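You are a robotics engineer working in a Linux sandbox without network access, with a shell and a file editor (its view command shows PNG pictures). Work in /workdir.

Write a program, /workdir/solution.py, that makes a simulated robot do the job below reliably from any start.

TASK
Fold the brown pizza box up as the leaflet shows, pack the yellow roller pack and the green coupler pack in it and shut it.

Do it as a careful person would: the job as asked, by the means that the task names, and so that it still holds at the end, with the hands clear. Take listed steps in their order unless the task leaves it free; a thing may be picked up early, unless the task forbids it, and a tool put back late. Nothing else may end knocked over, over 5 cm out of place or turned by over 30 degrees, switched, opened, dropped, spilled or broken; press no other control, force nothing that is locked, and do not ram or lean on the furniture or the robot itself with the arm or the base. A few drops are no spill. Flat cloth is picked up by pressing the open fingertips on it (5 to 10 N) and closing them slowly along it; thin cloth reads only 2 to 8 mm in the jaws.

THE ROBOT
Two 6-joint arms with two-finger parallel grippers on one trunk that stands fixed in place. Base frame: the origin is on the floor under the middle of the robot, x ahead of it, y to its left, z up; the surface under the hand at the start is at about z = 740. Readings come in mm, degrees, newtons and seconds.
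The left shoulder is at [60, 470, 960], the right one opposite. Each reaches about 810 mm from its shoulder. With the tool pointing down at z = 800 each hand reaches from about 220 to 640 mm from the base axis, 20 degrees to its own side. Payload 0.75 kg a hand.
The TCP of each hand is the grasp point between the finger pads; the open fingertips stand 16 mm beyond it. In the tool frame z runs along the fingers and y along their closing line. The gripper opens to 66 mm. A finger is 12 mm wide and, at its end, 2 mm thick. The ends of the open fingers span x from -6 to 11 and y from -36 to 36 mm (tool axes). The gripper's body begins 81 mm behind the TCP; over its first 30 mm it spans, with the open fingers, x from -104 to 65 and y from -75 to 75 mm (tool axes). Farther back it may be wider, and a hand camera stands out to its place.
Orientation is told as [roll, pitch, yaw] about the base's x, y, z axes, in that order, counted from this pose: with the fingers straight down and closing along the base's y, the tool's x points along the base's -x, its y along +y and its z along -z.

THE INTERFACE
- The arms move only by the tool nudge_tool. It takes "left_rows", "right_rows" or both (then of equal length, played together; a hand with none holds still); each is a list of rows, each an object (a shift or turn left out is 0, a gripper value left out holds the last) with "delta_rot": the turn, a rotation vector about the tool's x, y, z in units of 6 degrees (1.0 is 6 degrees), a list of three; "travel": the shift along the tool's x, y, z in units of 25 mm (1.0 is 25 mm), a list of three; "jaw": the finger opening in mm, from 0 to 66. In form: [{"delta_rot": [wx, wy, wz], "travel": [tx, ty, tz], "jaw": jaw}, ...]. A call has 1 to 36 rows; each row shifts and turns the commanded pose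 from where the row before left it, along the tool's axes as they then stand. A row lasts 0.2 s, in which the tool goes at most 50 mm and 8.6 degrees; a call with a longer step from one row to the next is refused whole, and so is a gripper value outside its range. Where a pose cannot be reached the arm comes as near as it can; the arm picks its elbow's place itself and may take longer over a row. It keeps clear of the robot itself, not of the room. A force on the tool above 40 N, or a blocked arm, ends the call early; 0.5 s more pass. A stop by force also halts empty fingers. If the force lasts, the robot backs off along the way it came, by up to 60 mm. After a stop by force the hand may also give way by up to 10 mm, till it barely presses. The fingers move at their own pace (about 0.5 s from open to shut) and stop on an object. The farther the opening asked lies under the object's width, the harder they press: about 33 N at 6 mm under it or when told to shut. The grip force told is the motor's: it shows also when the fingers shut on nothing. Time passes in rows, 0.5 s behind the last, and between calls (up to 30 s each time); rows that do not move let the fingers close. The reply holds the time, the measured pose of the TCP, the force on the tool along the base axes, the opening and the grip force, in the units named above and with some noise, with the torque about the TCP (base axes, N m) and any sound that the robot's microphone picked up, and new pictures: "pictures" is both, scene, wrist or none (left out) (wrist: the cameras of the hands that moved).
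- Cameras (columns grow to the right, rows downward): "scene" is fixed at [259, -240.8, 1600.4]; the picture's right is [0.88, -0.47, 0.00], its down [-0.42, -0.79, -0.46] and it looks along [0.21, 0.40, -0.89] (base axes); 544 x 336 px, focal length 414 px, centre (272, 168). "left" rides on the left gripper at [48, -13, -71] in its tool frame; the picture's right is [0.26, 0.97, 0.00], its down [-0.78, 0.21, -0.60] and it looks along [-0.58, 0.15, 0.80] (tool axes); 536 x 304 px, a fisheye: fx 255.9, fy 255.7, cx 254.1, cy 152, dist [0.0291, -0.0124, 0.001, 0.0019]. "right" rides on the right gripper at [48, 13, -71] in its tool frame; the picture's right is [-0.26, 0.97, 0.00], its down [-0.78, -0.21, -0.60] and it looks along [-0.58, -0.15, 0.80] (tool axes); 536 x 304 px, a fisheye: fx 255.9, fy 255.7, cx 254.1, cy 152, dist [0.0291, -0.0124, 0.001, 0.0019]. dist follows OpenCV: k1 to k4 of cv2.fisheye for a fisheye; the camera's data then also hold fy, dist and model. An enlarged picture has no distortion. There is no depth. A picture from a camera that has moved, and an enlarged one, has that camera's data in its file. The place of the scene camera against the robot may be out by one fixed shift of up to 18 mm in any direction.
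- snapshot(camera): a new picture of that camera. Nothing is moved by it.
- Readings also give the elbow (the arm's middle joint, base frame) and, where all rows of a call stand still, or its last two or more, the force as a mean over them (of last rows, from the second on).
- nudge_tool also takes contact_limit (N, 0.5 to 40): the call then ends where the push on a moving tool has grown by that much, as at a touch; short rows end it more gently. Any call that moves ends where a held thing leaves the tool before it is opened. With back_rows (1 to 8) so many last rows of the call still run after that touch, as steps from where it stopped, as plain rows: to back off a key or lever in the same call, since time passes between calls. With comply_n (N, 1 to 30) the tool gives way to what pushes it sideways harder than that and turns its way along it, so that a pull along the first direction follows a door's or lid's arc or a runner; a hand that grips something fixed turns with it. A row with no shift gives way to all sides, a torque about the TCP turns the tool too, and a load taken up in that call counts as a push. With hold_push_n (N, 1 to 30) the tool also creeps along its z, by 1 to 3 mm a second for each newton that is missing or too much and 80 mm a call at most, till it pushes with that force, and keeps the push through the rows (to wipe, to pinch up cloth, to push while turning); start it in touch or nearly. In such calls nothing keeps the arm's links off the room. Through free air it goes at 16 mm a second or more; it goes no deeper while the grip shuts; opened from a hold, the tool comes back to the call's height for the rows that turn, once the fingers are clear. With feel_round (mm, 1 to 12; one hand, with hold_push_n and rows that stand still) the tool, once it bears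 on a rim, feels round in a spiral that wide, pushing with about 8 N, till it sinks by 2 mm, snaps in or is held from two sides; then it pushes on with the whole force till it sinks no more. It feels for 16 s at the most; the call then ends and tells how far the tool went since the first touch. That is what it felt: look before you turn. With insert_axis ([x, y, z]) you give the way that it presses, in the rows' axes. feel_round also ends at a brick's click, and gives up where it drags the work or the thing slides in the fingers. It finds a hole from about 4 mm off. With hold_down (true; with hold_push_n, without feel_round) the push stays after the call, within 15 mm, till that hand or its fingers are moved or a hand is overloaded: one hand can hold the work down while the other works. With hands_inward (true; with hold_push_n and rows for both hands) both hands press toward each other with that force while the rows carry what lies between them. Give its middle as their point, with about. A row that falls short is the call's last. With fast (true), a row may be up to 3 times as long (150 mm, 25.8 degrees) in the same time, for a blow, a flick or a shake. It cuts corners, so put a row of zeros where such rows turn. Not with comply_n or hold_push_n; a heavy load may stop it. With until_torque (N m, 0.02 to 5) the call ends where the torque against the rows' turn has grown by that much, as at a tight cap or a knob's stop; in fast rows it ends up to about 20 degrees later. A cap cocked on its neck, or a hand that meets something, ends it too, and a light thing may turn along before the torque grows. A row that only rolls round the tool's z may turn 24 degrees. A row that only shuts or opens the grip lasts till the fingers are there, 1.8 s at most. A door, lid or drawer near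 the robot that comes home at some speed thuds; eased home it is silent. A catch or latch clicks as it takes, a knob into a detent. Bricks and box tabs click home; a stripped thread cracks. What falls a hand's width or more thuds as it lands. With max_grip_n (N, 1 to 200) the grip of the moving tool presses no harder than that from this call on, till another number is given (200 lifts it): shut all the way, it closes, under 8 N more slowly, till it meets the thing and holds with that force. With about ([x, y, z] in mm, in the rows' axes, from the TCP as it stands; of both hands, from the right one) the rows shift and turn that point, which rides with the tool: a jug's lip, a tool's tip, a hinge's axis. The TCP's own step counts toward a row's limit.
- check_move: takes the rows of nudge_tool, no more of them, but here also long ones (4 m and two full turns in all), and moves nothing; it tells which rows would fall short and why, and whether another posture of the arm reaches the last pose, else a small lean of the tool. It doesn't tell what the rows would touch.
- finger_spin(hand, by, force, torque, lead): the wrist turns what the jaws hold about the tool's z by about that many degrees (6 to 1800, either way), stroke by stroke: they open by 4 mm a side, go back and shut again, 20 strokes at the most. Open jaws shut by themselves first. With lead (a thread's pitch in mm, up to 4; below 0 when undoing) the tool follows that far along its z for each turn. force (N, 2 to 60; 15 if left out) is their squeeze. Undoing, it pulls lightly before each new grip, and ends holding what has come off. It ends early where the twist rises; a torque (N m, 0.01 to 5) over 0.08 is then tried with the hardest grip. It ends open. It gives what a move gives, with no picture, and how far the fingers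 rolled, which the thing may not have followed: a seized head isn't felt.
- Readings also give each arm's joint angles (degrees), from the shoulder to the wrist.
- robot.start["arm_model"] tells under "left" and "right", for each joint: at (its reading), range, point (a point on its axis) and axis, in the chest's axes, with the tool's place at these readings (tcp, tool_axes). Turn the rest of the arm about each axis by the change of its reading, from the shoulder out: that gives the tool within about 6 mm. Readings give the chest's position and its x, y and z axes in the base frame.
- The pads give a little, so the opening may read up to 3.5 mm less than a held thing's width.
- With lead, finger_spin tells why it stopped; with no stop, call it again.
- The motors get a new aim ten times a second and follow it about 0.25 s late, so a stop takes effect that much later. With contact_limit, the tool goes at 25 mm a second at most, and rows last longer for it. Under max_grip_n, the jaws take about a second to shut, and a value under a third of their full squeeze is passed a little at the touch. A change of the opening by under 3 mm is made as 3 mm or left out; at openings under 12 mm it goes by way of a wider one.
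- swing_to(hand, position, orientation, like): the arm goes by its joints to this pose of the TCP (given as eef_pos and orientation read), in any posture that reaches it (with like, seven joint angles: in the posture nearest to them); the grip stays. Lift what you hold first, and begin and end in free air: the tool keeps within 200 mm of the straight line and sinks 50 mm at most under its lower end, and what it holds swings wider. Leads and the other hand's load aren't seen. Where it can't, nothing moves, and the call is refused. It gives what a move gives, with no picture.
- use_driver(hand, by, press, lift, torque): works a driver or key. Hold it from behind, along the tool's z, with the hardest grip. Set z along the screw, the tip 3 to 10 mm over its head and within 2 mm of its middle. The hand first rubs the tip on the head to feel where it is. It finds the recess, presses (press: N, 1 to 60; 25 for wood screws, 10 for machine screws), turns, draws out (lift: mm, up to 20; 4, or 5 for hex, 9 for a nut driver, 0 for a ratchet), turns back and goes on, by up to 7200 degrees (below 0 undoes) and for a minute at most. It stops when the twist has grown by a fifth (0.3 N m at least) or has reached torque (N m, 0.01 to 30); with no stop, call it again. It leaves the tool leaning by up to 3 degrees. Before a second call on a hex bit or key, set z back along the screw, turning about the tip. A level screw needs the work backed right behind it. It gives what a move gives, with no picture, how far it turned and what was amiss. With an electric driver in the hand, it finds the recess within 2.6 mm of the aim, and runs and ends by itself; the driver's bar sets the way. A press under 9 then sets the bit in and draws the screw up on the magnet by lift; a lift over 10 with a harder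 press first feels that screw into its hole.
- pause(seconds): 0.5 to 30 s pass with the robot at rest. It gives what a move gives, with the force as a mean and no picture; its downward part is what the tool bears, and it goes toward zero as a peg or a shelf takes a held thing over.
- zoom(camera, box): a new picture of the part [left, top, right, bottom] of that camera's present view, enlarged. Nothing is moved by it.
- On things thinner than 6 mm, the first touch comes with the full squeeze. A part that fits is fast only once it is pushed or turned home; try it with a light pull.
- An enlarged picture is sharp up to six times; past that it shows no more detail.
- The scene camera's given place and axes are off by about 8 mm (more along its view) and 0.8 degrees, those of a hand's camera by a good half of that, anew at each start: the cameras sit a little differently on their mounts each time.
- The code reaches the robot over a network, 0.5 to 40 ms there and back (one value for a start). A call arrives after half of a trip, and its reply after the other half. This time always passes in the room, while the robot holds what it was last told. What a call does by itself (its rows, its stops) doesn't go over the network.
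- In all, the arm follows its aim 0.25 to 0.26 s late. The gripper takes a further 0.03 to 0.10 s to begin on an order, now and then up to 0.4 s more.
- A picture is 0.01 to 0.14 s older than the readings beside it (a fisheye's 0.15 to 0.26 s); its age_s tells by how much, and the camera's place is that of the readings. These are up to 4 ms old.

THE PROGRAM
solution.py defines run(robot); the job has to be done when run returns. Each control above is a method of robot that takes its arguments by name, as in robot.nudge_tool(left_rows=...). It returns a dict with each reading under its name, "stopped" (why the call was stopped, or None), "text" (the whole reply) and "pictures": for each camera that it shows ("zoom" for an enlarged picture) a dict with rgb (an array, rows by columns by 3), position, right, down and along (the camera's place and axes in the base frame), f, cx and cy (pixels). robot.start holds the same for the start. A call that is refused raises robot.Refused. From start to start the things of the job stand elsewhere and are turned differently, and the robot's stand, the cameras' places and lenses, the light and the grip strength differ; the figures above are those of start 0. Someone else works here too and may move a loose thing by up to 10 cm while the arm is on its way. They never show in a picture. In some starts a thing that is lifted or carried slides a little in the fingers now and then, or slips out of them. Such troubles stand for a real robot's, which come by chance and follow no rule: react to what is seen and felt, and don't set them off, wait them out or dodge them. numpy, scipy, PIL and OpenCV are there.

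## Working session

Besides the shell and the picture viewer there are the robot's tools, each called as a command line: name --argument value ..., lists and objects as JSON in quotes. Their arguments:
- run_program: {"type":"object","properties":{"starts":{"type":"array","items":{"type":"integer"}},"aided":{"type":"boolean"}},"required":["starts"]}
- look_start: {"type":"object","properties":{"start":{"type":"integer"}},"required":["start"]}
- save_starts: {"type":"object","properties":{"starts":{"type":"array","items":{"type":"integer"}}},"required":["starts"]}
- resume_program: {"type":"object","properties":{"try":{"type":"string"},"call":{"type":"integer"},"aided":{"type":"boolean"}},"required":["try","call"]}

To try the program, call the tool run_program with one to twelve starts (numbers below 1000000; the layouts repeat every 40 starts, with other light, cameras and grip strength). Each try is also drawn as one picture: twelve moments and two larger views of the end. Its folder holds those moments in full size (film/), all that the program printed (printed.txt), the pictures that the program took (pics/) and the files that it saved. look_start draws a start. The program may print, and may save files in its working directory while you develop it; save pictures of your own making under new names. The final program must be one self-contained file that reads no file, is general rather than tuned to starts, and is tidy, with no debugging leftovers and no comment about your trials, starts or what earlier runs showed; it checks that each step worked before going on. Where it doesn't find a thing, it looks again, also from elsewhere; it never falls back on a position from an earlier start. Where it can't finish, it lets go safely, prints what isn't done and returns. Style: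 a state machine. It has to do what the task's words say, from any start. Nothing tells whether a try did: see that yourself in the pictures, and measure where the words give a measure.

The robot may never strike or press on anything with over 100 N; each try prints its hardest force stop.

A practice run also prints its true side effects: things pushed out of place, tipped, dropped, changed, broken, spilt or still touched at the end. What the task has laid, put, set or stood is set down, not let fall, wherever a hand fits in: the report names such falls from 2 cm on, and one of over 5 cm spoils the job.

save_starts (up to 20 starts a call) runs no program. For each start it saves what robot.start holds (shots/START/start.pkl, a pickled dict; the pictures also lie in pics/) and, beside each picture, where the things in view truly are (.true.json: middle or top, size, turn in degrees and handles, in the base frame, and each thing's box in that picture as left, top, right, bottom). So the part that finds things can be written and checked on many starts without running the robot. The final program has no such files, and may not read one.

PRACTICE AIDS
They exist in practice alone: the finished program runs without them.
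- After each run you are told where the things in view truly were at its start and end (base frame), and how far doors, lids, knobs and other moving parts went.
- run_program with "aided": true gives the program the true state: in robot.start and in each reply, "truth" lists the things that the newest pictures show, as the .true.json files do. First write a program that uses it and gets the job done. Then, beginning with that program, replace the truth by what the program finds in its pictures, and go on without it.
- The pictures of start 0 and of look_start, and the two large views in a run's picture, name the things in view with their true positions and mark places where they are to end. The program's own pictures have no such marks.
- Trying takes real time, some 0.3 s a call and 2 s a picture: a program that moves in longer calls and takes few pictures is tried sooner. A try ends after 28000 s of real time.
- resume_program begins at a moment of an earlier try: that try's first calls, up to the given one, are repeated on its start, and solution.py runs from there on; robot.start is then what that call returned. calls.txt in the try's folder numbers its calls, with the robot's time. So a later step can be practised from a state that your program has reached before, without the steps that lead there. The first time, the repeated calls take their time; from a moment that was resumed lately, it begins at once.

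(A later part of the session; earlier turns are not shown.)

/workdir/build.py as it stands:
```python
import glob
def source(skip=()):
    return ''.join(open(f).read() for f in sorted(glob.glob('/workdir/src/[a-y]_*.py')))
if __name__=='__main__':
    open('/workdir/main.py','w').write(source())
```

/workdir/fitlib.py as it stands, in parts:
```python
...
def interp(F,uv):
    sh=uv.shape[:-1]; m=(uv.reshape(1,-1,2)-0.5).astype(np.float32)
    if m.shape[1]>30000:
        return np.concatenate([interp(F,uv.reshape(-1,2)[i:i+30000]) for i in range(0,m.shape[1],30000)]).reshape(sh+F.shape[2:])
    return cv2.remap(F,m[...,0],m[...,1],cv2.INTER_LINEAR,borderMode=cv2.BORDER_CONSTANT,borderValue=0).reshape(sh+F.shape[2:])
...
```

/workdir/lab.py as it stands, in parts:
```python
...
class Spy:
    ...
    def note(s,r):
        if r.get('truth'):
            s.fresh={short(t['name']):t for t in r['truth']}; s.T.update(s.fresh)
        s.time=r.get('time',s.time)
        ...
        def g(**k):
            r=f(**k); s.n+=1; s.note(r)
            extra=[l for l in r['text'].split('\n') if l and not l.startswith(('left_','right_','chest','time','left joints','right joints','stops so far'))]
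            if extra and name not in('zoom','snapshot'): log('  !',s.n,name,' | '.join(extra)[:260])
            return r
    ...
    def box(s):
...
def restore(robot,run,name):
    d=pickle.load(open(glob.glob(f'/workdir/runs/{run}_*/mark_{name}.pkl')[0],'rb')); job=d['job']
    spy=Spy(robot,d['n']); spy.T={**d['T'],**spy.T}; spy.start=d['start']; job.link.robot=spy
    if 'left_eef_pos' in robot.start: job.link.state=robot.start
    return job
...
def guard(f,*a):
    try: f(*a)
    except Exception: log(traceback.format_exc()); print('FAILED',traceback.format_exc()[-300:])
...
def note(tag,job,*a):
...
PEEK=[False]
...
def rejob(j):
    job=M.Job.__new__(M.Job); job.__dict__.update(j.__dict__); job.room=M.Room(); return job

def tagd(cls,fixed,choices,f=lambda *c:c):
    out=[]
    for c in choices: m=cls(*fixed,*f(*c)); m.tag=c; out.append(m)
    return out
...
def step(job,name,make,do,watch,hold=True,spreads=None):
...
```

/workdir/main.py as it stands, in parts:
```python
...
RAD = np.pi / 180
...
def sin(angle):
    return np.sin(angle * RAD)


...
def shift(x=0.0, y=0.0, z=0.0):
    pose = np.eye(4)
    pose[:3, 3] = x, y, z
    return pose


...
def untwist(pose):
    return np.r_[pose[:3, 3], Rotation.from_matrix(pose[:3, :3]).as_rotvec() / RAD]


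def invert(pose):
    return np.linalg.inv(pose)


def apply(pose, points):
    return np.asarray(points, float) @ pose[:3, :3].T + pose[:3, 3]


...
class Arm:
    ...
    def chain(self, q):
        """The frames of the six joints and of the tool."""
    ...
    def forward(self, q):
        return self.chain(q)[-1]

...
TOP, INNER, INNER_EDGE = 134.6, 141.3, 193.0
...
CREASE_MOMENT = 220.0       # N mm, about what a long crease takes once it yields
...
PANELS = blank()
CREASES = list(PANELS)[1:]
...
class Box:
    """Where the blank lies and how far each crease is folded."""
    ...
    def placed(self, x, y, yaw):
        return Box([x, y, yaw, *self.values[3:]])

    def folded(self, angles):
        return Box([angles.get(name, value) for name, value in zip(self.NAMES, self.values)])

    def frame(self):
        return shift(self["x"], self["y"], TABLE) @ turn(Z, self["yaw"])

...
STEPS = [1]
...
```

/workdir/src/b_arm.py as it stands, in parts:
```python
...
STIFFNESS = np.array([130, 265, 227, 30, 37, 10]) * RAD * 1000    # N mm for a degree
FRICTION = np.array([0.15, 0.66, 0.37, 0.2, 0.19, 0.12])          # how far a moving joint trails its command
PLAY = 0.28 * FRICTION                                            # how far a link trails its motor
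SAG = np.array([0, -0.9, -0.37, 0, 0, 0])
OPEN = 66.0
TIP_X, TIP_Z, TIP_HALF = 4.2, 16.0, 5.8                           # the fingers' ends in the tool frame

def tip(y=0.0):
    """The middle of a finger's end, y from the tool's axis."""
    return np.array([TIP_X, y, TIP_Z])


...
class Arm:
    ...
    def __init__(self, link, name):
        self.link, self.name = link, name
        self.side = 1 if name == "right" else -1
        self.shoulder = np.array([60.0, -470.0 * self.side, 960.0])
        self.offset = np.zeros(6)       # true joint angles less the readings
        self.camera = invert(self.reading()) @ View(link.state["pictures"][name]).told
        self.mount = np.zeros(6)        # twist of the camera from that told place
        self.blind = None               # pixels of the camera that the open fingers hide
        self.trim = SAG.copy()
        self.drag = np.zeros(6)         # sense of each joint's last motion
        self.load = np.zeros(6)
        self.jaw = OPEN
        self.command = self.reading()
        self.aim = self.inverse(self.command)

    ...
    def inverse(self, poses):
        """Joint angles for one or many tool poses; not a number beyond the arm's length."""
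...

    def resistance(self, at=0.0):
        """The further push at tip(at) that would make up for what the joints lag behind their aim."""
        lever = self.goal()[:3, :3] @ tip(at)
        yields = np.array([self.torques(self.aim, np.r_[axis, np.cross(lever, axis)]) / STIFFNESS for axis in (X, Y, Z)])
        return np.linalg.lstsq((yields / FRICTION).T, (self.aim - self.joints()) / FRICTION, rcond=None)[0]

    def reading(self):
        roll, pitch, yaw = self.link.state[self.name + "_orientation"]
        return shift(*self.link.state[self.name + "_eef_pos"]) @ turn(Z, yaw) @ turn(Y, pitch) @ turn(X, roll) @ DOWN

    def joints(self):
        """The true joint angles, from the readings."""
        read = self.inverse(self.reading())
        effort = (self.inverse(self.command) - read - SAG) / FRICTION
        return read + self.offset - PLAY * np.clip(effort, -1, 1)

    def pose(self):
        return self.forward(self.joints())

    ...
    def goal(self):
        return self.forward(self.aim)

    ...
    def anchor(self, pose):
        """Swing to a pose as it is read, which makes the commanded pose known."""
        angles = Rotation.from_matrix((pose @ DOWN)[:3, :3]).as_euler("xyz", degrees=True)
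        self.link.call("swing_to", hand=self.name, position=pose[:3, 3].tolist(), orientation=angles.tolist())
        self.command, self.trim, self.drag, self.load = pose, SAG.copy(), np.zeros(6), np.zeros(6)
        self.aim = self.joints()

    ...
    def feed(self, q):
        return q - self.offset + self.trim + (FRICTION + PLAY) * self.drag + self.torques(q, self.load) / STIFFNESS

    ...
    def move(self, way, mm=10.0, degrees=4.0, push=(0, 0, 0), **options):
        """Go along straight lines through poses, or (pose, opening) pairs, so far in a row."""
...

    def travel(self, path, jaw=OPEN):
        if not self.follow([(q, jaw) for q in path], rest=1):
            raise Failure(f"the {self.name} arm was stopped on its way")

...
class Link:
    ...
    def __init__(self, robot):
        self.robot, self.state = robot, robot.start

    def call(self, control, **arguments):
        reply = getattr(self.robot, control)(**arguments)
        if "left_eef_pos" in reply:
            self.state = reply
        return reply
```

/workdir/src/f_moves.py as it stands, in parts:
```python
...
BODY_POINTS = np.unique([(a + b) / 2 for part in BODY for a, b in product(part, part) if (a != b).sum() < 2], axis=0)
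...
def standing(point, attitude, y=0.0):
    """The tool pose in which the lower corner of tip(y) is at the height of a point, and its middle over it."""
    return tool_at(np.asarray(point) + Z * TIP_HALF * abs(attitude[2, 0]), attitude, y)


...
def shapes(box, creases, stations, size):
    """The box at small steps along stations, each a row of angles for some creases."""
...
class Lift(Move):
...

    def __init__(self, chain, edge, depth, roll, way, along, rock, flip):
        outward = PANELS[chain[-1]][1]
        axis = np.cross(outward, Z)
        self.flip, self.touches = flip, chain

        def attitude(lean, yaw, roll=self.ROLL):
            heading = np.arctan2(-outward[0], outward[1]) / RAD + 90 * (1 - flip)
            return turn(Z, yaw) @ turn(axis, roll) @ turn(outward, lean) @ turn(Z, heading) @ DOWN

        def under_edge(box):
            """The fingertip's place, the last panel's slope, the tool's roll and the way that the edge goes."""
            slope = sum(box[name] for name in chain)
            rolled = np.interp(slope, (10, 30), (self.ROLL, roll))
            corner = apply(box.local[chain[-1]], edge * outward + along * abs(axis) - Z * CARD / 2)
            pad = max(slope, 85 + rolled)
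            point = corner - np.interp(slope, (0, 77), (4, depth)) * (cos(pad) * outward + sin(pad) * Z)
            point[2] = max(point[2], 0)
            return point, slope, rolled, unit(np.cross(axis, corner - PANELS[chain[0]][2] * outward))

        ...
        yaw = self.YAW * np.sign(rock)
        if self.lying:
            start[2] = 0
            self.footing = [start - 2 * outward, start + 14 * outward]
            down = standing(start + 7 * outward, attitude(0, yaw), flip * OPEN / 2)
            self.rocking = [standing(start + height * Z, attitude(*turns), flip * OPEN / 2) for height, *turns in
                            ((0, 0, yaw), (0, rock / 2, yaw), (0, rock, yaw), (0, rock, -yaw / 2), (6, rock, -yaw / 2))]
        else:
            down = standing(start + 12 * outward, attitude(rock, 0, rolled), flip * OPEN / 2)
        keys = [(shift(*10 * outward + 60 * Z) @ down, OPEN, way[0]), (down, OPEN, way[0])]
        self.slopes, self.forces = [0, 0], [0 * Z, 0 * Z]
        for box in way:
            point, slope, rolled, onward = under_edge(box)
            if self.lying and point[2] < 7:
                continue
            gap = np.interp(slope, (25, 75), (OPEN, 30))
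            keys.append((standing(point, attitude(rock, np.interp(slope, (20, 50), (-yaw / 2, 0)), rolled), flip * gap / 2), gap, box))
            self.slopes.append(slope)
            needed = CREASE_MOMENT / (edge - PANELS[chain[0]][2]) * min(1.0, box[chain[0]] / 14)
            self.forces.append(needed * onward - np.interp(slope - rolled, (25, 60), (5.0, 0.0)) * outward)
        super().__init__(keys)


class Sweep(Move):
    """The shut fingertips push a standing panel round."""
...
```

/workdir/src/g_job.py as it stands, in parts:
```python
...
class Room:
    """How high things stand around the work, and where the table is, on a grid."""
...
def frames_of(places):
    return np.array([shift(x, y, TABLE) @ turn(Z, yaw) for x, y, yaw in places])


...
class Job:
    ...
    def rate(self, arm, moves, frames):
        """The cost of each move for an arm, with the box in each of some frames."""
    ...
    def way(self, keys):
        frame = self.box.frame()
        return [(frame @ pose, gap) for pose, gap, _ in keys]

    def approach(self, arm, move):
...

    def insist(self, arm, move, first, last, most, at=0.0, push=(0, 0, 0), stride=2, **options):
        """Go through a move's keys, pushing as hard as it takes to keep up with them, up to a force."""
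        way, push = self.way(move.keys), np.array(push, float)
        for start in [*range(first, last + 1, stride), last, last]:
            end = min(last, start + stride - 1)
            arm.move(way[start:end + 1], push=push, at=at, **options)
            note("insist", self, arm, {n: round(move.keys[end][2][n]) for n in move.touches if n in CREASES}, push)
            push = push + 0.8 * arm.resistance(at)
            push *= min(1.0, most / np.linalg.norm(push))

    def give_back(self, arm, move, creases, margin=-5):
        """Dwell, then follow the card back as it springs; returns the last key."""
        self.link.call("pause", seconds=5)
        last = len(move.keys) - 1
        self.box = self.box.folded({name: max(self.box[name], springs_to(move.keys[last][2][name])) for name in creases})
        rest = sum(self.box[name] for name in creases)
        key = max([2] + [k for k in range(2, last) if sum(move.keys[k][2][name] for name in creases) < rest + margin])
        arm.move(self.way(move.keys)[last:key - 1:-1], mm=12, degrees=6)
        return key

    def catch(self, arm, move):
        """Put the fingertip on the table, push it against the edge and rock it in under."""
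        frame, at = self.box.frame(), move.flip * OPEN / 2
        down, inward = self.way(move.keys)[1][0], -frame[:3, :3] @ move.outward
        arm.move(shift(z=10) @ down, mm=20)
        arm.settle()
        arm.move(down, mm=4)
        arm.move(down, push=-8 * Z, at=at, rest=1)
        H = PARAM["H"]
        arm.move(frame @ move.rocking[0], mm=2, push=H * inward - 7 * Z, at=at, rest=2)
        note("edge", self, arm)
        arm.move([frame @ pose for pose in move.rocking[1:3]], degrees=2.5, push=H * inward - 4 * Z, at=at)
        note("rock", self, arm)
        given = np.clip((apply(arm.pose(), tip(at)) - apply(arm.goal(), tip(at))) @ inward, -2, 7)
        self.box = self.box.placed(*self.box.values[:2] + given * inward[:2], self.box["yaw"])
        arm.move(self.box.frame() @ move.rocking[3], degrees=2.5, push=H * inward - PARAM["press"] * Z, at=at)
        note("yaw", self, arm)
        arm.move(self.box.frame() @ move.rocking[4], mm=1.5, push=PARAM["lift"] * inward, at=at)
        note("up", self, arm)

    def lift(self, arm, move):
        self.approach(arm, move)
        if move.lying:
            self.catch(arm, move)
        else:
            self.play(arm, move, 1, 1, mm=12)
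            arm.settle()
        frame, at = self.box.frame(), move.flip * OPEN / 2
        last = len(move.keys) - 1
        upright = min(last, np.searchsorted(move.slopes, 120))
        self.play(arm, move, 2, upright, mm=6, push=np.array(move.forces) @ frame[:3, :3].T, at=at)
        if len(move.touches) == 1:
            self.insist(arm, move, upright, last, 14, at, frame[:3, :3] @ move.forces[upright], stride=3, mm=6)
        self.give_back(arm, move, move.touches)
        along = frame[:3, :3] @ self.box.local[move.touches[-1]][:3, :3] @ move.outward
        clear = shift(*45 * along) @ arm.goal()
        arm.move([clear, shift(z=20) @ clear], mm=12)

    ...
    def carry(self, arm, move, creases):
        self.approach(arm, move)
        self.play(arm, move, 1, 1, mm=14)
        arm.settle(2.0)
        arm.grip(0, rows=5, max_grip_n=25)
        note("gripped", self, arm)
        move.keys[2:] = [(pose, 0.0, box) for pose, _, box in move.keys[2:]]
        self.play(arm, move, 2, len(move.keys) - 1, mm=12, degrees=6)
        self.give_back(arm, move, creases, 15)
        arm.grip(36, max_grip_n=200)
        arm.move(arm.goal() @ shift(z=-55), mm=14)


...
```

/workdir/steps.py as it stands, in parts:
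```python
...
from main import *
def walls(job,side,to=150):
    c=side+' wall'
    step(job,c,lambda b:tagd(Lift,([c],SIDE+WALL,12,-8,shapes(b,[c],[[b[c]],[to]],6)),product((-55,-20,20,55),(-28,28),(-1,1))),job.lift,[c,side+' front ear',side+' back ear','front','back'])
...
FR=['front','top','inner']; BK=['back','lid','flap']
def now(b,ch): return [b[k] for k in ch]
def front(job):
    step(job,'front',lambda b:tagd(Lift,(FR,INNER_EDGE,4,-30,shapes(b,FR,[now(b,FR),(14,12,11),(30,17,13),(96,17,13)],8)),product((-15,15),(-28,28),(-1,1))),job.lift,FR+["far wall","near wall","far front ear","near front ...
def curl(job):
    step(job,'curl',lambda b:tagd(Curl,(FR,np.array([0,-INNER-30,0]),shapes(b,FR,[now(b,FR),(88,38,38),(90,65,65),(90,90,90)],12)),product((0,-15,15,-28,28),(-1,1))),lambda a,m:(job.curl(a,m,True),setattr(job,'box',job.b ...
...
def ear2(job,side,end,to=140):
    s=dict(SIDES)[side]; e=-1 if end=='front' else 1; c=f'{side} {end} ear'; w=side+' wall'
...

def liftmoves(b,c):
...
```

run_program --starts '[6,0]'

```text
start 6: the program ran to its end; ended at 517 s after 228 calls; force stops 0; side effects: none; picture: runs/035_start6/film.png
truly, at the start (base frame, mm): brown pizza box middle [380.0, 126.0, 741.0], turned -5.0 degrees; yellow roller pack middle [556.0, -203.0, 757.0], turned 99.0 degrees; brown pizza box inside top [381.0, 128.0, 743.0], turned -5.0 degrees; green coupler pack middle [447.0, -221.0, 757.0], turned 99.0 degrees; brown pizza box back wall middle [390.0, 234.0, 741.0], turned to -0.0 degrees (shut 90.0, open 0.0); brown pizza box left back ear middle [272.0, 244.0, 741.0], turned to 0.0 degrees (shut 90.0, open 0.0); brown pizza box left side middle [263.0, 136.0, 741.0], turned to -0.0 degrees (shut 90.0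, open 0.0); brown pizza box right back ear middle [507.0, 224.0, 741.0], turned to 0.0 degrees (shut 90.0, open 0.0); brown pizza box right side middle [498.0, 117.0, 741.0], turned to 0.0 degrees (shut 90.0, open 0.0); brown pizza box lid middle [398.0, 337.0, 741.0], turned to 0.0 degrees (shut 90.0, open 0.0); brown pizza box front wall middle [371.0, 19.0, 741.0], turned to -0.0 degrees (shut 90.0, open 0.0); brown pizza box left lid wing middle [291.0, 349.0, 741.0], turned to 0.0 degrees (shut 90.0, open 0.0); brown pizza box left front ear middle [254.0, 29.0, 741.0], turned to -0.0 degrees (shut 90.0, open 0.0); brown pizza box right lid wing middle [506.0, 331.0, 741.0], turned to 0.0 degrees (shut 90.0, open 0.0); brown pizza box wall top middle [369.0, -11.0, 741.0], turned to -0.0 degrees (shut 90.0, open 0.0); brown pizza box right front ear middle [489.0, 9.0, 741.0], turned to -0.0 degrees (shut 90.0, open 0.0)
truly, at the end (base frame, mm): brown pizza box middle [380.0, 126.0, 741.0], turned -5.0 degrees; yellow roller pack middle [556.0, -203.0, 757.0], turned 99.0 degrees; brown pizza box inside top [381.0, 128.0, 743.0], turned -5.0 degrees; green coupler pack middle [447.0, -221.0, 757.0], turned 99.0 degrees; brown pizza box lid flap middle [407.0, 435.0, 741.0], turned to 0.0 degrees (shut 90.0, open 0.0); brown pizza box left lid wing middle [291.0, 349.0, 741.0], turned to 0.0 degrees (shut 90.0, open 0.0); brown pizza box lid middle [398.0, 337.0, 741.0], turned to 0.0 degrees (shut 90.0, open 0.0)
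truly, parts that move: brown pizza box back wall turns from 90 (shut) to 0 (open) degrees: -0 at the start, -0 to -0 on the way, -0 at the end; brown pizza box left back ear turns from 90 (shut) to 0 (open) degrees: 0 at the start, 0 to 0 on the way, 0 at the end; brown pizza box left side turns from 90 (shut) to 0 (open) degrees: -0 at the start, -0 to -0 on the way, -0 at the end; brown pizza box right back ear turns from 90 (shut) to 0 (open) degrees: 0 at the start, 0 to 0 on the way, 0 at the end; brown pizza box right side turns from 90 (shut) to 0 (open) degrees: 0 at the start, 0 to 0 on the way, 0 at the end; brown pizza box lid turns from 90 (shut) to 0 (open) degrees: 0 at the start, 0 to 0 on the way, 0 at the end; brown pizza box front wall turns from 90 (shut) to 0 (open) degrees: -0 at the start, -0 to -0 on the way, -0 at the end; brown pizza box left lid wing turns from 90 (shut) to 0 (open) degrees: 0 at the start, 0 to 0 on the way, 0 at the end

start 0: the program ran to its end; ended at 517 s after 228 calls; force stops 0; side effects: none; picture: runs/035_start0/film.png
truly, at the start (base frame, mm): brown pizza box middle [465.0, 232.0, 741.0], turned 10.0 degrees; yellow roller pack middle [537.0, -91.0, 757.0], turned 76.0 degrees; brown pizza box inside top [465.0, 234.0, 743.0], turned 10.0 degrees; green coupler pack middle [431.0, -65.0, 757.0], turned 76.0 degrees; brown pizza box left side middle [349.0, 212.0, 741.0], turned to 0.0 degrees (shut 90.0, open 0.0); brown pizza box back wall middle [446.0, 339.0, 741.0], turned to -0.0 degrees (shut 90.0, open 0.0); brown pizza box left back ear middle [330.0, 318.0, 741.0], turned to 0.0 degrees (shut 90.0, open 0.0); brown pizza box front wall middle [484.0, 126.0, 741.0], turned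 to -0.0 degrees (shut 90.0, open 0.0); brown pizza box left front ear middle [368.0, 106.0, 741.0], turned to -0.0 degrees (shut 90.0, open 0.0); small plywood board middle [484.0, -78.0, 744.0], turned 76.0 degrees; brown pizza box right side middle [581.0, 253.0, 741.0], turned to 0.0 degrees (shut 90.0, open 0.0); brown pizza box wall top middle [489.0, 96.0, 741.0], turned to -0.0 degrees (shut 90.0, open 0.0); brown pizza box right back ear middle [562.0, 359.0, 741.0], turned to 0.0 degrees (shut 90.0, open 0.0); brown pizza box lid middle [428.0, 440.0, 741.0], turned to 0.0 degrees (shut 90.0, open 0.0); brown pizza box inner wall middle [494.0, 67.0, 741.0], turned to -0.0 degrees (shut 90.0, open 0.0); brown pizza box left lid wing middle [321.0, 425.0, 741.0], turned to 0.0 degrees (shut 90.0, open 0.0)
truly, at the end (base frame, mm): brown pizza box middle [465.0, 232.0, 741.0], turned 10.0 degrees; yellow roller pack middle [537.0, -91.0, 757.0], turned 76.0 degrees; brown pizza box inside top [465.0, 234.0, 743.0], turned 10.0 degrees; green coupler pack middle [431.0, -65.0, 757.0], turned 76.0 degrees; brown pizza box lid flap middle [410.0, 537.0, 741.0], turned to 0.0 degrees (shut 90.0, open 0.0); brown pizza box left lid wing middle [321.0, 425.0, 741.0], turned to 0.0 degrees (shut 90.0, open 0.0); brown pizza box lid middle [428.0, 440.0, 741.0], turned to 0.0 degrees (shut 90.0, open 0.0); brown pizza box left back ear middle [330.0, 318.0, 741.0], turned to 0.0 degrees (shut 90.0, open 0.0); brown pizza box right lid wing middle [533.0, 463.0, 741.0], turned to 0.0 degrees (shut 90.0, open 0.0)
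truly, parts that move: brown pizza box left side turns from 90 (shut) to 0 (open) degrees: 0 at the start, 0 to 0 on the way, 0 at the end; brown pizza box back wall turns from 90 (shut) to 0 (open) degrees: -0 at the start, -0 to -0 on the way, -0 at the end; brown pizza box left back ear turns from 90 (shut) to 0 (open) degrees: 0 at the start, 0 to 0 on the way, 0 at the end; brown pizza box front wall turns from 90 (shut) to 0 (open) degrees: -0 at the start, -0 to -0 on the way, -0 at the end; brown pizza box left front ear turns from 90 (shut) to 0 (open) degrees: -0 at the start, -0 to -0 on the way, -0 at the end; brown pizza box right side turns from 90 (shut) to 0 (open) degrees: 0 at the start, 0 to 0 on the way, 0 at the end; brown pizza box wall top turns from 90 (shut) to 0 (open) degrees: -0 at the start, -0 to -0 on the way, -0 at the end; brown pizza box right back ear turns from 90 (shut) to 0 (open) degrees: 0 at the start, 0 to 0 on the way, 0 at the end
```

```bash
cd /workdir && cat > t11.py <<'E'
from lab import *
from main import *
np.set_printoptions(precision=2)
class R: start={}; Refused=Exception
job=rejob(restore(R,'020','slid'))
def grav(arm,q):
    f=arm.chain(q); P=[x[:3,3] for x in f]
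    masses=[(0.8,(P[1]+P[2])/2+0*Z,1),(0.6,P[2]*0.6+P[3]*0.4,2),(0.25,P[3],3),(0.9,P[4]+0.4*(P[6]-P[4]),5)]
    axes=np.array([x[:3,k] for x,k in zip(f,(2,1,1,0,1,0))]); axes[[0,3,5]]*=arm.side
    return np.array([sum(axes[j]@np.cross(c-P[j],-9.81*m*Z) for m,c,l in masses if l>=j) for j in range(6)])/1000
for fn in sorted(glob.glob('runs/*/fr.pkl')):
    D=pickle.load(open(fn,'rb')); print(fn)
    for arm in job.arms:
        d=D[arm.name]; G=np.array([grav(arm,q) for q in d[:,:6]])
        for j in range(6):
            s=d[:,6+j]; g=G[:,j]; out=[]
            for col in (12,18):
                A=np.c_[np.ones(len(d)),g,-s,-s*abs(g)]; y=d[:,col+j]; c=np.linalg.lstsq(A,y,rcond=None)[0]
                out.append(f"{c} rms {np.std(y-A@c):.3f}")
            print(arm.name,j,'g %.1f..%.1f'%(g.min(),g.max()),' | '.join(out))
E
python3 t11.py
```

```text
runs/035_start0/fr.pkl
left 0 g 0.0..0.0 [-0.04  0.    0.17  0.  ] rms 0.123 | [-0.04  0.    0.15  0.  ] rms 0.120
left 1 g 2.7..9.9 [0.24 0.13 0.41 0.05] rms 0.159 | [0.15 0.14 0.25 0.07] rms 0.169
left 2 g 3.3..4.2 [ 0.7  -0.1  -0.2   0.14] rms 0.288 | [ 0.98 -0.18 -0.44  0.19] rms 0.292
left 3 g -0.3..0.4 [-0.05  0.39  0.24  0.14] rms 0.155 | [-0.04  0.45  0.19  0.12] rms 0.150
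left 4 g -0.1..0.3 [-0.08  0.62  0.22 -0.09] rms 0.245 | [-0.08  0.82  0.18 -0.45] rms 0.262
left 5 g -0.0..0.0 [0.01 0.   0.14 0.  ] rms 0.245 | [-0.   0.   0.1  0. ] rms 0.237
right 0 g 0.0..0.0 [0.06 0.   0.09 0.  ] rms 0.164 | [0.06 0.   0.09 0.  ] rms 0.151
right 1 g 5.2..9.8 [-0.23  0.16  0.43  0.04] rms 0.218 | [-0.15  0.15  0.4   0.04] rms 0.203
right 2 g 3.2..4.1 [ 1.6  -0.31 -0.13  0.14] rms 0.338 | [ 1.02 -0.16 -0.45  0.2 ] rms 0.304
right 3 g -0.4..0.4 [-0.12  0.4   0.18  0.05] rms 0.202 | [-0.11  0.46  0.15 -0.07] rms 0.176
right 4 g -0.2..0.3 [ 0.02  0.2   0.27 -0.58] rms 0.255 | [ 0.    0.13  0.2  -0.82] rms 0.245
right 5 g -0.0..0.0 [ 0.19 -0.    0.15  0.  ] rms 0.293 | [0.18 0.   0.14 0.  ] rms 0.263
runs/035_start6/fr.pkl
left 0 g 0.0..0.0 [-0.    0.    0.17  0.  ] rms 0.105 | [0.   0.   0.14 0.  ] rms 0.097
left 1 g 2.7..9.9 [0.21 0.12 0.3  0.07] rms 0.147 | [0.15 0.12 0.26 0.07] rms 0.156
left 2 g 3.3..4.2 [-0.59  0.28  0.21  0.05] rms 0.272 | [-0.54  0.26  0.11  0.04] rms 0.285
left 3 g -0.3..0.4 [-0.    0.47  0.13  0.29] rms 0.172 | [-0.01  0.44  0.03  0.48] rms 0.175
left 4 g -0.1..0.3 [ 0.02 -0.19  0.22 -0.02] rms 0.216 | [ 0.03 -0.2   0.12  0.28] rms 0.223
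left 5 g -0.0..0.0 [0.02 0.   0.16 0.  ] rms 0.218 | [0.01 0.   0.15 0.  ] rms 0.187
right 0 g 0.0..0.0 [0.01 0.   0.1  0.  ] rms 0.107 | [0.01 0.   0.09 0.  ] rms 0.105
right 1 g 5.2..9.8 [0.14 0.11 0.37 0.06] rms 0.125 | [0.15 0.11 0.37 0.05] rms 0.109
right 2 g 3.2..4.1 [ 0.21  0.07  0.89 -0.15] rms 0.218 | [ 0.21  0.07  0.87 -0.17] rms 0.190
right 3 g -0.4..0.4 [-0.05  0.48  0.2   0.16] rms 0.171 | [-0.06  0.51  0.15  0.24] rms 0.165
right 4 g -0.2..0.3 [-0.1  -0.02  0.17 -0.01] rms 0.162 | [-0.11  0.29  0.11 -0.27] rms 0.150
right 5 g -0.0..0.0 [0.08 0.   0.09 0.  ] rms 0.263 | [0.09 0.   0.04 0.  ] rms 0.253
```

```bash
cd /workdir && cat >> t11.py <<'E'
print()
for fn in sorted(glob.glob('runs/*/fr.pkl')):
    D=pickle.load(open(fn,'rb')); print(fn)
    for arm in job.arms:
        d=D[arm.name]; G=np.array([grav(arm,q) for q in d[::2,:6]])
        bias=(d[::2,12:18]+d[1::2,12:18])/2; fr=-(d[::2,12:18]-d[1::2,12:18])/2*d[::2,6:12]
        print(arm.name,'bias',bias.mean(0),bias.std(0),'fric',fr.mean(0),fr.std(0))
        for j in (1,2):
            A=np.c_[np.ones(len(G)),G[:,j]]
            for nm,y in (('bias',bias),('fric',fr)):
                c=np.linalg.lstsq(A,y[:,j],rcond=None)[0]; print('   ',j,nm,c,'rms %.2f'%np.std(y[:,j]-A@c),end='')
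            print()
        # pose error of the mean
        E=np.array([untwist(invert(shift(*arm.forward(q)[:3,3]))@arm.forward(q+b-[0,0.15+0.125*g[1],0.11*g[2],0,0,0])@invert(arm.forward(q))@shift(*arm.forward(q)[:3,3])) for q,b,g in zip(d[::2,:6],bias,G)])
        if '6' in fn[-9:] and arm.name=='left': print(np.c_[d[::2,:6].round(),bias,E][::2])
E
python3 t11.py | sed -n '27,80p'
```

```text
runs/035_start0/fr.pkl
left bias [-0.04  1.23  0.32 -0.06 -0.02  0.01] [0.07 0.28 0.17 0.13 0.18 0.17] fric [0.17 0.82 0.33 0.26 0.21 0.14] [0.1  0.14 0.24 0.11 0.18 0.18]
    1 bias [0.24 0.13] rms 0.12    1 fric [0.41 0.05] rms 0.10
    2 bias [ 0.7 -0.1] rms 0.17    2 fric [-0.2   0.14] rms 0.23
right bias [ 0.06  0.98  0.43 -0.13  0.02  0.19] [0.12 0.24 0.25 0.19 0.18 0.24] fric [0.09 0.73 0.38 0.19 0.22 0.15] [0.11 0.15 0.24 0.11 0.18 0.17]
    1 bias [-0.23  0.16] rms 0.17    1 fric [0.43 0.04] rms 0.14
    2 bias [ 1.6  -0.31] rms 0.24    2 fric [-0.13  0.14] rms 0.23
runs/035_start6/fr.pkl
left bias [-0.    1.09  0.47 -0.01  0.    0.02] [0.08 0.25 0.24 0.16 0.17 0.16] fric [0.17 0.83 0.39 0.18 0.22 0.16] [0.06 0.17 0.16 0.11 0.14 0.15]
    1 bias [0.21 0.12] rms 0.11    1 fric [0.3  0.07] rms 0.10
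    2 bias [-0.59  0.28] rms 0.22    2 fric [0.21 0.05] rms 0.16
[[  36.     46.     56.     30.     82.   -135.     -0.05    1.38    0.36   -0.27    0.04   -0.09    0.79    0.95   -0.63    0.19   -0.17   -0.11]
 [  66.      4.    127.    -35.     38.   -113.     -0.08    0.78    0.26    0.24    0.17   -0.18    0.26    0.31    0.19    0.07    0.11    0.16]
 [  63.     36.     73.      8.     61.    -92.      0.13    1.29    0.42   -0.16   -0.04    0.21   -0.66   -0.41   -0.43    0.07   -0.1     0.03]
 [  47.     51.     45.     -5.     83.    -48.     -0.02    1.32    0.48    0.12   -0.06   -0.08   -0.05   -0.29    0.35   -0.14    0.03   -0.06]
 [  46.     19.    104.     29.     62.    -22.     -0.05    1.15    0.2    -0.08    0.12   -0.09    0.62    0.03   -0.44    0.07    0.02   -0.13]
 [  36.     49.     50.     27.     85.      3.     -0.02    1.61    0.02   -0.22    0.11    0.23    1.22    0.14   -0.71    0.2    -0.1     0.14]
 [  31.     27.     85.      5.     63.     18.      0.05    1.03    0.57   -0.09   -0.08    0.08   -0.42    0.09    0.06    0.05   -0.06    0.  ]
 [  67.     51.     44.    -21.     72.     42.     -0.04    1.11    1.35    0.01   -0.47    0.11   -0.3     1.37   -1.88    0.09    0.09   -0.02]
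 [  14.     11.    117.     40.     43.     62.      0.      0.88    0.55    0.19   -0.18   -0.14   -0.34    0.03   -0.61   -0.05   -0.02    0.09]
 [  33.     19.     99.     17.     45.     93.      0.06    1.1     0.45   -0.2    -0.      0.23   -0.34    0.13   -0.82    0.16    0.06    0.06]
 [  47.      8.    119.    -26.     44.    118.     -0.1     0.88    0.55    0.08   -0.28    0.14   -0.18    0.44   -1.05   -0.17    0.06    0.18]]
right bias [ 0.01  0.98  0.48 -0.06 -0.1   0.08] [0.09 0.15 0.15 0.17 0.11 0.22] fric [0.1  0.79 0.33 0.22 0.17 0.09] [0.06 0.1  0.16 0.1  0.12 0.14]
    1 bias [0.14 0.11] rms 0.10    1 fric [0.37 0.06] rms 0.08
    2 bias [0.21 0.07] rms 0.15    2 fric [ 0.89 -0.15] rms 0.16
```

```bash
cd /workdir && python3 - <<'E'
s=open('src/b_arm.py').read()
s=s.replace('''FRICTION = np.array([0.15, 0.66, 0.37, 0.2, 0.19, 0.12])          # how far a moving joint trails its command
PLAY = 0.28 * FRICTION                                            # how far a link trails its motor
SAG = np.array([0, -0.9, -0.37, 0, 0, 0])
''','''PLAY = np.array([0.04, 0.18, 0.1, 0.06, 0.05, 0.03])              # how far a link trails its motor
''')
s=s.replace('''def tip(y=0.0):''','''def stretch(q):
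    """How far out the wrist is from the shoulder, in metres."""
    return 0.306 * sin(q[1] + 11.2) + 0.3 * sin(q[1] + q[2])


def friction(q):
    """How far each moving joint trails its command."""
    return np.array([0.14, 0.38 + 0.95 * stretch(q), 0.36, 0.21, 0.2, 0.13])


def sag(q):
    return np.array([0, 0.15 + 2.15 * stretch(q), 0.42, 0, 0, 0])


def tip(y=0.0):''')
s=s.replace("self.trim = SAG.copy()","self.trim = np.zeros(6)").replace("pose, SAG.copy(), np.zeros(6)","pose, np.zeros(6), np.zeros(6)")
s=s.replace("(self.inverse(self.command) - read - SAG) / FRICTION","(self.inverse(self.command) - read + sag(read)) / friction(read)")
s=s.replace("return q - self.offset + self.trim + (FRICTION + PLAY) * self.drag + self.torques(q, self.load) / STIFFNESS","yielding = (friction(q) + PLAY) * self.drag + self.torques(q, self.load) / STIFFNESS\n        return q - self.offset + self.trim - sag(q) + yielding")
old=s[s.index("    def resistance"):s.index("    def reading")]
new='''    def lag(self, at=0.0):
        """From where tip(at) is to where it is aimed."""
        return apply(self.goal(), tip(at)) - apply(self.pose(), tip(at))

    def softness(self, at=0.0):
        """The matrix that takes a force at tip(at) to how far it gives way."""
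        lever = self.goal()[:3, :3] @ tip(at)
        torques = np.array([self.torques(self.aim, np.r_[axis, np.cross(lever, axis)]) for axis in (X, Y, Z)])
        return torques / STIFFNESS @ torques.T * RAD

'''
s=s.replace(old,new)
s=s.replace('''    def travel(self, path, jaw=OPEN):
''','''    def travel(self, path, jaw=OPEN):
        self.trim = 0.5 * self.trim
''')
open('src/b_arm.py','w').write(s)

s=open('src/f_moves.py').read()
s=s.replace("self.slopes, self.forces = [0, 0], [0 * Z, 0 * Z]","self.forces, self.onward = [0 * Z, 0 * Z], [Z, Z]")
old=s[s.index("            self.slopes.append(slope)"):s.index("        super().__init__(keys)\n\n\nclass Sweep")]
new='''            needed = CREASE_MOMENT / (edge - PANELS[chain[0]][2]) * min(1.0, box[chain[0]] / 14)
            hugging = np.interp(point[2], (8, 20, 45), (9, 4, 0)) if slope < 90 else 0.0
            self.forces.append(needed * onward + hugging * np.cross(axis, onward))
            self.onward.append(onward)
'''
s=s.replace(old,new)
open('src/f_moves.py','w').write(s)

s=open('src/g_job.py').read()
old=s[s.index("    def insist"):s.index("    def give_back")]
new='''    def insist(self, arm, move, most, at=0.0, stride=4, **options):
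        """Go through a move's keys and dwell at the last, pushing as much more as it takes to keep up with them."""
        way, axes, more = self.way(move.keys), self.box.frame()[:3, :3], 0.0
        last = len(way) - 1
        for start in [*range(2, last + 1, stride)] + [last] * 5:
            part = range(start, min(last + 1, start + stride))
            pushes = [axes @ (move.forces[k] + more * move.onward[k]) for k in part]
            arm.move([way[k] for k in part], push=pushes, at=at, rest=2 * (start == last), **options)
            note("insist", self, arm, {n: round(move.keys[part[-1]][2][n]) for n in move.touches if n in CREASES}, more)
            onward = axes @ move.onward[part[-1]]
            more = np.clip(more + 0.7 * (arm.lag(at) @ onward) / (onward @ arm.softness(at) @ onward), -3, most)

'''
s=s.replace(old,new)
old=s[s.index("        frame, at = self.box.frame(), move.flip * OPEN / 2\n        last = len"):s.index("        self.give_back(arm, move, move.touches)\n        along")]
s=s.replace(old,"        frame = self.box.frame()\n        self.insist(arm, move, 9, move.flip * OPEN / 2, mm=6)\n")
s=s.replace('''        self.link.call("pause", seconds=5)
        last = len(move.keys) - 1
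''','''        last = len(move.keys) - 1
''').replace("Dwell, then follow","Follow")
s=s.replace('''        self.give_back(arm, move, creases, 15)''','''        self.link.call("pause", seconds=5)
        self.give_back(arm, move, creases, 15)''')
open('src/g_job.py','w').write(s)
s=open('lab.py').read()
s=s.replace("job.room=M.Room(); return job","job.room=M.Room(); job.box=M.Box(job.box.values); [setattr(a,'trim',np.zeros(6)) for a in job.arms if a.trim[1]<-0.5]; return job")
open('lab.py','w').write(s)
s=open('steps.py').read()
s=s.replace("def walls(job,side,to=150)","def walls(job,side,to=146)")
open('steps.py','w').write(s)
E
cat > t10.py <<'E'
from steps import *
class R: start={}; Refused=Exception
job=rejob(restore(R,'033','near_wall')); 
b=Box().folded({'far wall':87,'near wall':87,**{k:80 for k in CREASES if 'ear'==k[-3:]}}).placed(423,90,0); job.box=b
works=liftmoves(b,'front')
print([(w.tag,round(w.crowding,1)) for w in works])
fr=frames_of([b.values[:3]])
for arm in job.arms: print(job.rate(arm,works,fr))
w=works[0]
for k,(p,g,s) in enumerate(w.keys[:8]): print(apply(p,tip(w.flip*g/2)),g,w.forces[k],w.onward[k],apply(p,BODY_POINTS)[:,2].min())
print(job.arms[1].softness(33))
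E
python3 t10.py
```

```text
[((-15, -28, -1), 0.0), ((-15, -28, 1), 0.0), ((-15, 28, -1), 0.0), ((-15, 28, 1), 0.0), ((15, -28, -1), 0.0), ((15, -28, 1), 0.0), ((15, 28, -1), 0.0), ((15, 28, 1), 0.0)]
[[inf inf inf inf inf inf inf inf]]
[[inf inf inf inf inf inf inf inf]]
[ -15.  -209.1   60. ] 66.0 [0. 0. 0.] [0. 0. 1.] 135.67789252723955
[ -15.  -199.1    0. ] 66.0 [0. 0. 0.] [0. 0. 1.] 75.67789252723955
[ -15.  -190.1   18.5] 66.0 [ 0.   5.8 -0.2] [0.  0.2 1. ] 66.50496697876791
[ -15.  -187.1   28.1] 66.0 [0.  3.3 0.3] [0.  0.3 1. ] 75.37863784617011
[ -15.  -183.3   37.5] 62.688 [0.  2.  0.9] [0.  0.3 0.9] 82.16906405820262
[ -15.  -178.9   46.3] 57.36 [0.  1.  1.7] [0.  0.4 0.9] 89.48172417746491
[ -15.  -172.8   57.1] 51.84 [0.  1.  1.7] [0.  0.5 0.8] 98.89964408870074
[ -15.  -165.4   67. ] 46.32 [0.  1.2 1.6] [0.  0.6 0.8] 107.48055187913079
[[ 1.8  0.1  0.4]
 [ 0.1  1.8 -0. ]
 [ 0.4 -0.   0.6]]
```

```bash
cd /workdir && cat >> t10.py <<'E'
arm=job.arms[1]
for w in works[:4]: print(w.tag); print(arm.inverse(fr[0]@w.poses)-arm.offset)
E
python3 t10.py | tail -42
```

```text
[ -15.  -178.9   46.3] 57.36 [0.  1.  1.7] [0.  0.4 0.9] 89.48172417746491
[ -15.  -172.8   57.1] 51.84 [0.  1.  1.7] [0.  0.5 0.8] 98.89964408870074
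[ -15.  -165.4   67. ] 46.32 [0.  1.2 1.6] [0.  0.6 0.8] 107.48055187913079
[[ 1.8  0.1  0.4]
 [ 0.1  1.8 -0. ]
 [ 0.4 -0.   0.6]]
(-15, -28, -1)
[[46.7 38.4 79.6  2.4 53.1 54.2]
 [47.5 45.9 78.3  2.8 46.9 54.3]
 [40.8 64.5 42.3 22.4 88.4 29.3]
 [36.4 54.8 59.2 36.2 78.  15.3]
 [37.5 53.3 56.9 36.6 79.  20.1]
 [39.7 56.2 47.  36.6 82.9 26.2]
 [42.6 67.1 23.8 36.8 90.6 36.4]
 [45.4  nan  nan  nan  nan  nan]]
(-15, -28, 1)
[[  47.5   37.6   81.2    2.4   52.3 -125. ]
 [  48.3   45.2   79.9    2.7   46.  -124.9]
 [  41.1   62.    46.8   22.5   86.5 -151.3]
 [  36.7   52.8   62.5   36.4   76.8 -165.4]
 [  37.8   51.3   60.2   36.8   77.8 -160.6]
 [  40.    53.9   51.    36.7   81.5 -154.6]
 [  43.    62.5   32.3   36.8   87.4 -145.9]
 [  45.7    nan    nan    nan    nan    nan]]
(-15, 28, -1)
[[ 46.9  38.5  79.5   4.6  55.2  33.4]
 [ 47.7  46.   78.2   5.1  49.   33.2]
 [ 57.4  37.2  97.4 -46.3  24.3 101.9]
 [ 53.4  29.6 109.  -76.5   4.4 134.4]
 [ 54.   27.5 106.1 -43.5   6.3  99.9]
 [ 56.3  28.2  99.7 -33.   12.   90.8]
 [ 59.1  32.2  90.3 -29.7  17.8  88.9]
 [ 61.5  38.4  80.  -28.7  22.4  89.2]]
(-15, 28, 1)
[[  47.5   37.3   81.7    4.6   54.1 -146.2]
 [  48.3   44.9   80.5    5.2   47.8 -146.4]
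 [  58.3   37.3   98.2  -47.8   24.1  -75.7]
 [  54.4   29.8  109.7  -83.3    4.9  -38. ]
 [  55.    27.6  106.9  -49.9    6.2  -72.9]
 [  57.2   28.2  100.5  -36.6   11.7  -85. ]
 [  60.    32.2   91.1  -32.    17.5  -88.1]
 [  62.4   38.4   80.8  -30.5   22.1  -88.4]]
```

```bash
cd /workdir && python3 - <<'E'
s=open('src/f_moves.py').read()
s=s.replace("roll, way, along, rock, flip):","roll, way, along, rock, flip, keep=1.0):")
s=s.replace("attitude(rock, 0, rolled), flip * OPEN / 2)\n        keys =","attitude(keep * rock, 0, rolled), flip * OPEN / 2)\n        keys =")
s=s.replace("            keys.append((standing(point, attitude(rock, np.interp(slope, (20, 50), (-yaw / 2, 0)), rolled), flip * gap / 2), gap, box))",
"""            early = np.interp(point[2], (10, 35), (1, 0)) if self.lying and slope < 90 else 0.0
            turned = attitude(rock * (keep + early * (1 - keep)), -early * yaw / 2, rolled)
            keys.append((standing(point, turned, flip * gap / 2), gap, box))""")
s=s.replace("rolled = np.interp(slope, (10, 30), (self.ROLL, roll))","rolled = np.interp(slope, (10, 35), (self.ROLL, roll))")
open('src/f_moves.py','w').write(s)
s=open('steps.py').read()
old=s[s.index("def front(job)"):s.index("def curl(job)")]
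s=s.replace(old,'''def front(job):
    step(job,'front',lambda b:liftmoves(b,'front'),job.lift,FR+["far wall","near wall","far front ear","near front ear"])
''')
s=s.replace("tagd(Lift,(FR,INNER_EDGE,4,-30,shapes(b,FR,[now(b,FR),(14,12,11),(30,17,13),(96,17,13)],8)),product((-15,15),(-28,28),(-1,1)))","tagd(Lift,(FR,INNER_EDGE,4,-25,shapes(b,FR,[now(b,FR),(14,12,11),(30,17,13),(95,17,13)],6)),product((-15,15),(-28,28),(-1,1),(0,0.4)))")
open('steps.py','w').write(s)
E
python3 t10.py | sed -n 2,3p
cat > solution.py <<'E'
import sys; sys.path.insert(0,'/workdir')
from steps import *
def run(robot): guard(body,robot)
def body(robot):
    job=rejob(restore(robot,'033','near_wall')); PEEK[0]=True; STEPS[0]=1
    for k in range(3):
        if job.box['near wall']<80: walls(job,'near')
    for end in ('front','back'):
        for side in ('far','near'): ear2(job,side,end,135)
    front(job)
E
```

```text
[[inf inf inf inf inf inf inf inf inf inf inf inf inf inf inf inf]]
[[ 0.  16.8 10.4 13.8  3.7  9.8 10.4 11.3  9.7  inf 10.6  inf  9.7  6.9 10.6 10. ]]
```

resume_program --try "033_start6" --call 323 --aided true

```text
start 6: the program ran to its end; ended at 903 s after 228 calls; force stops 1, the hardest at 40 N; side effects: none; picture: runs/036_start6/film.png
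truly, at the start (base frame, mm): brown pizza box middle [380.0, 126.0, 741.0], turned -5.0 degrees; yellow roller pack middle [556.0, -203.0, 757.0], turned 99.0 degrees; brown pizza box inside top [381.0, 128.0, 743.0], turned -5.0 degrees; green coupler pack middle [447.0, -221.0, 757.0], turned 99.0 degrees; brown pizza box back wall middle [390.0, 234.0, 741.0], turned to -0.0 degrees (shut 90.0, open 0.0); brown pizza box left back ear middle [272.0, 244.0, 741.0], turned to 0.0 degrees (shut 90.0, open 0.0); brown pizza box left side middle [263.0, 136.0, 741.0], turned to -0.0 degrees (shut 90.0, open 0.0); brown pizza box right back ear middle [507.0, 224.0, 741.0], turned to 0.0 degrees (shut 90.0, open 0.0); brown pizza box right side middle [498.0, 117.0, 741.0], turned to 0.0 degrees (shut 90.0, open 0.0); brown pizza box lid middle [398.0, 337.0, 741.0], turned to 0.0 degrees (shut 90.0, open 0.0); brown pizza box front wall middle [371.0, 19.0, 741.0], turned to -0.0 degrees (shut 90.0, open 0.0); brown pizza box left lid wing middle [291.0, 349.0, 741.0], turned to 0.0 degrees (shut 90.0, open 0.0); brown pizza box left front ear middle [254.0, 29.0, 741.0], turned to -0.0 degrees (shut 90.0, open 0.0); brown pizza box right lid wing middle [506.0, 331.0, 741.0], turned to 0.0 degrees (shut 90.0, open 0.0); brown pizza box wall top middle [369.0, -11.0, 741.0], turned to -0.0 degrees (shut 90.0, open 0.0); brown pizza box right front ear middle [489.0, 9.0, 741.0], turned to -0.0 degrees (shut 90.0, open 0.0)
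truly, at the end (base frame, mm): brown pizza box middle [397.0, 94.0, 742.0], turned -3.0 degrees; yellow roller pack middle [556.0, -203.0, 757.0], turned 99.0 degrees; brown pizza box inside top [397.0, 95.0, 743.0], turned -3.0 degrees; green coupler pack middle [447.0, -221.0, 757.0], turned 99.0 degrees; brown pizza box lid flap middle [414.0, 403.0, 742.0], turned to 0.0 degrees (shut 90.0, open 0.0); brown pizza box left lid wing middle [301.0, 314.0, 742.0], turned to 0.0 degrees (shut 90.0, open 0.0)
truly, parts that move: brown pizza box back wall turns from 90 (shut) to 0 (open) degrees: -0 at the start, -0 to 0.4 on the way, -0 at the end; brown pizza box left back ear turns from 90 (shut) to 0 (open) degrees: 0 at the start, -24.5 to 134.6 on the way, 77.7 at the end; brown pizza box left side turns from 90 (shut) to 0 (open) degrees: -0 at the start, -0 to 145.1 on the way, 83 at the end; brown pizza box right back ear turns from 90 (shut) to 0 (open) degrees: 0 at the start, -39.3 to 136.5 on the way, 79.1 at the end; brown pizza box right side turns from 90 (shut) to 0 (open) degrees: 0 at the start, 0 to 92.2 on the way, 86.1 at the end; brown pizza box lid turns from 90 (shut) to 0 (open) degrees: 0 at the start, -0.1 to 0 on the way, 0 at the end; brown pizza box front wall turns from 90 (shut) to 0 (open) degrees: -0 at the start, -0 to 0.3 on the way, 0.3 at the end; brown pizza box left lid wing turns from 90 (shut) to 0 (open) degrees: 0 at the start, 0 to 0 on the way, 0 at the end
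```

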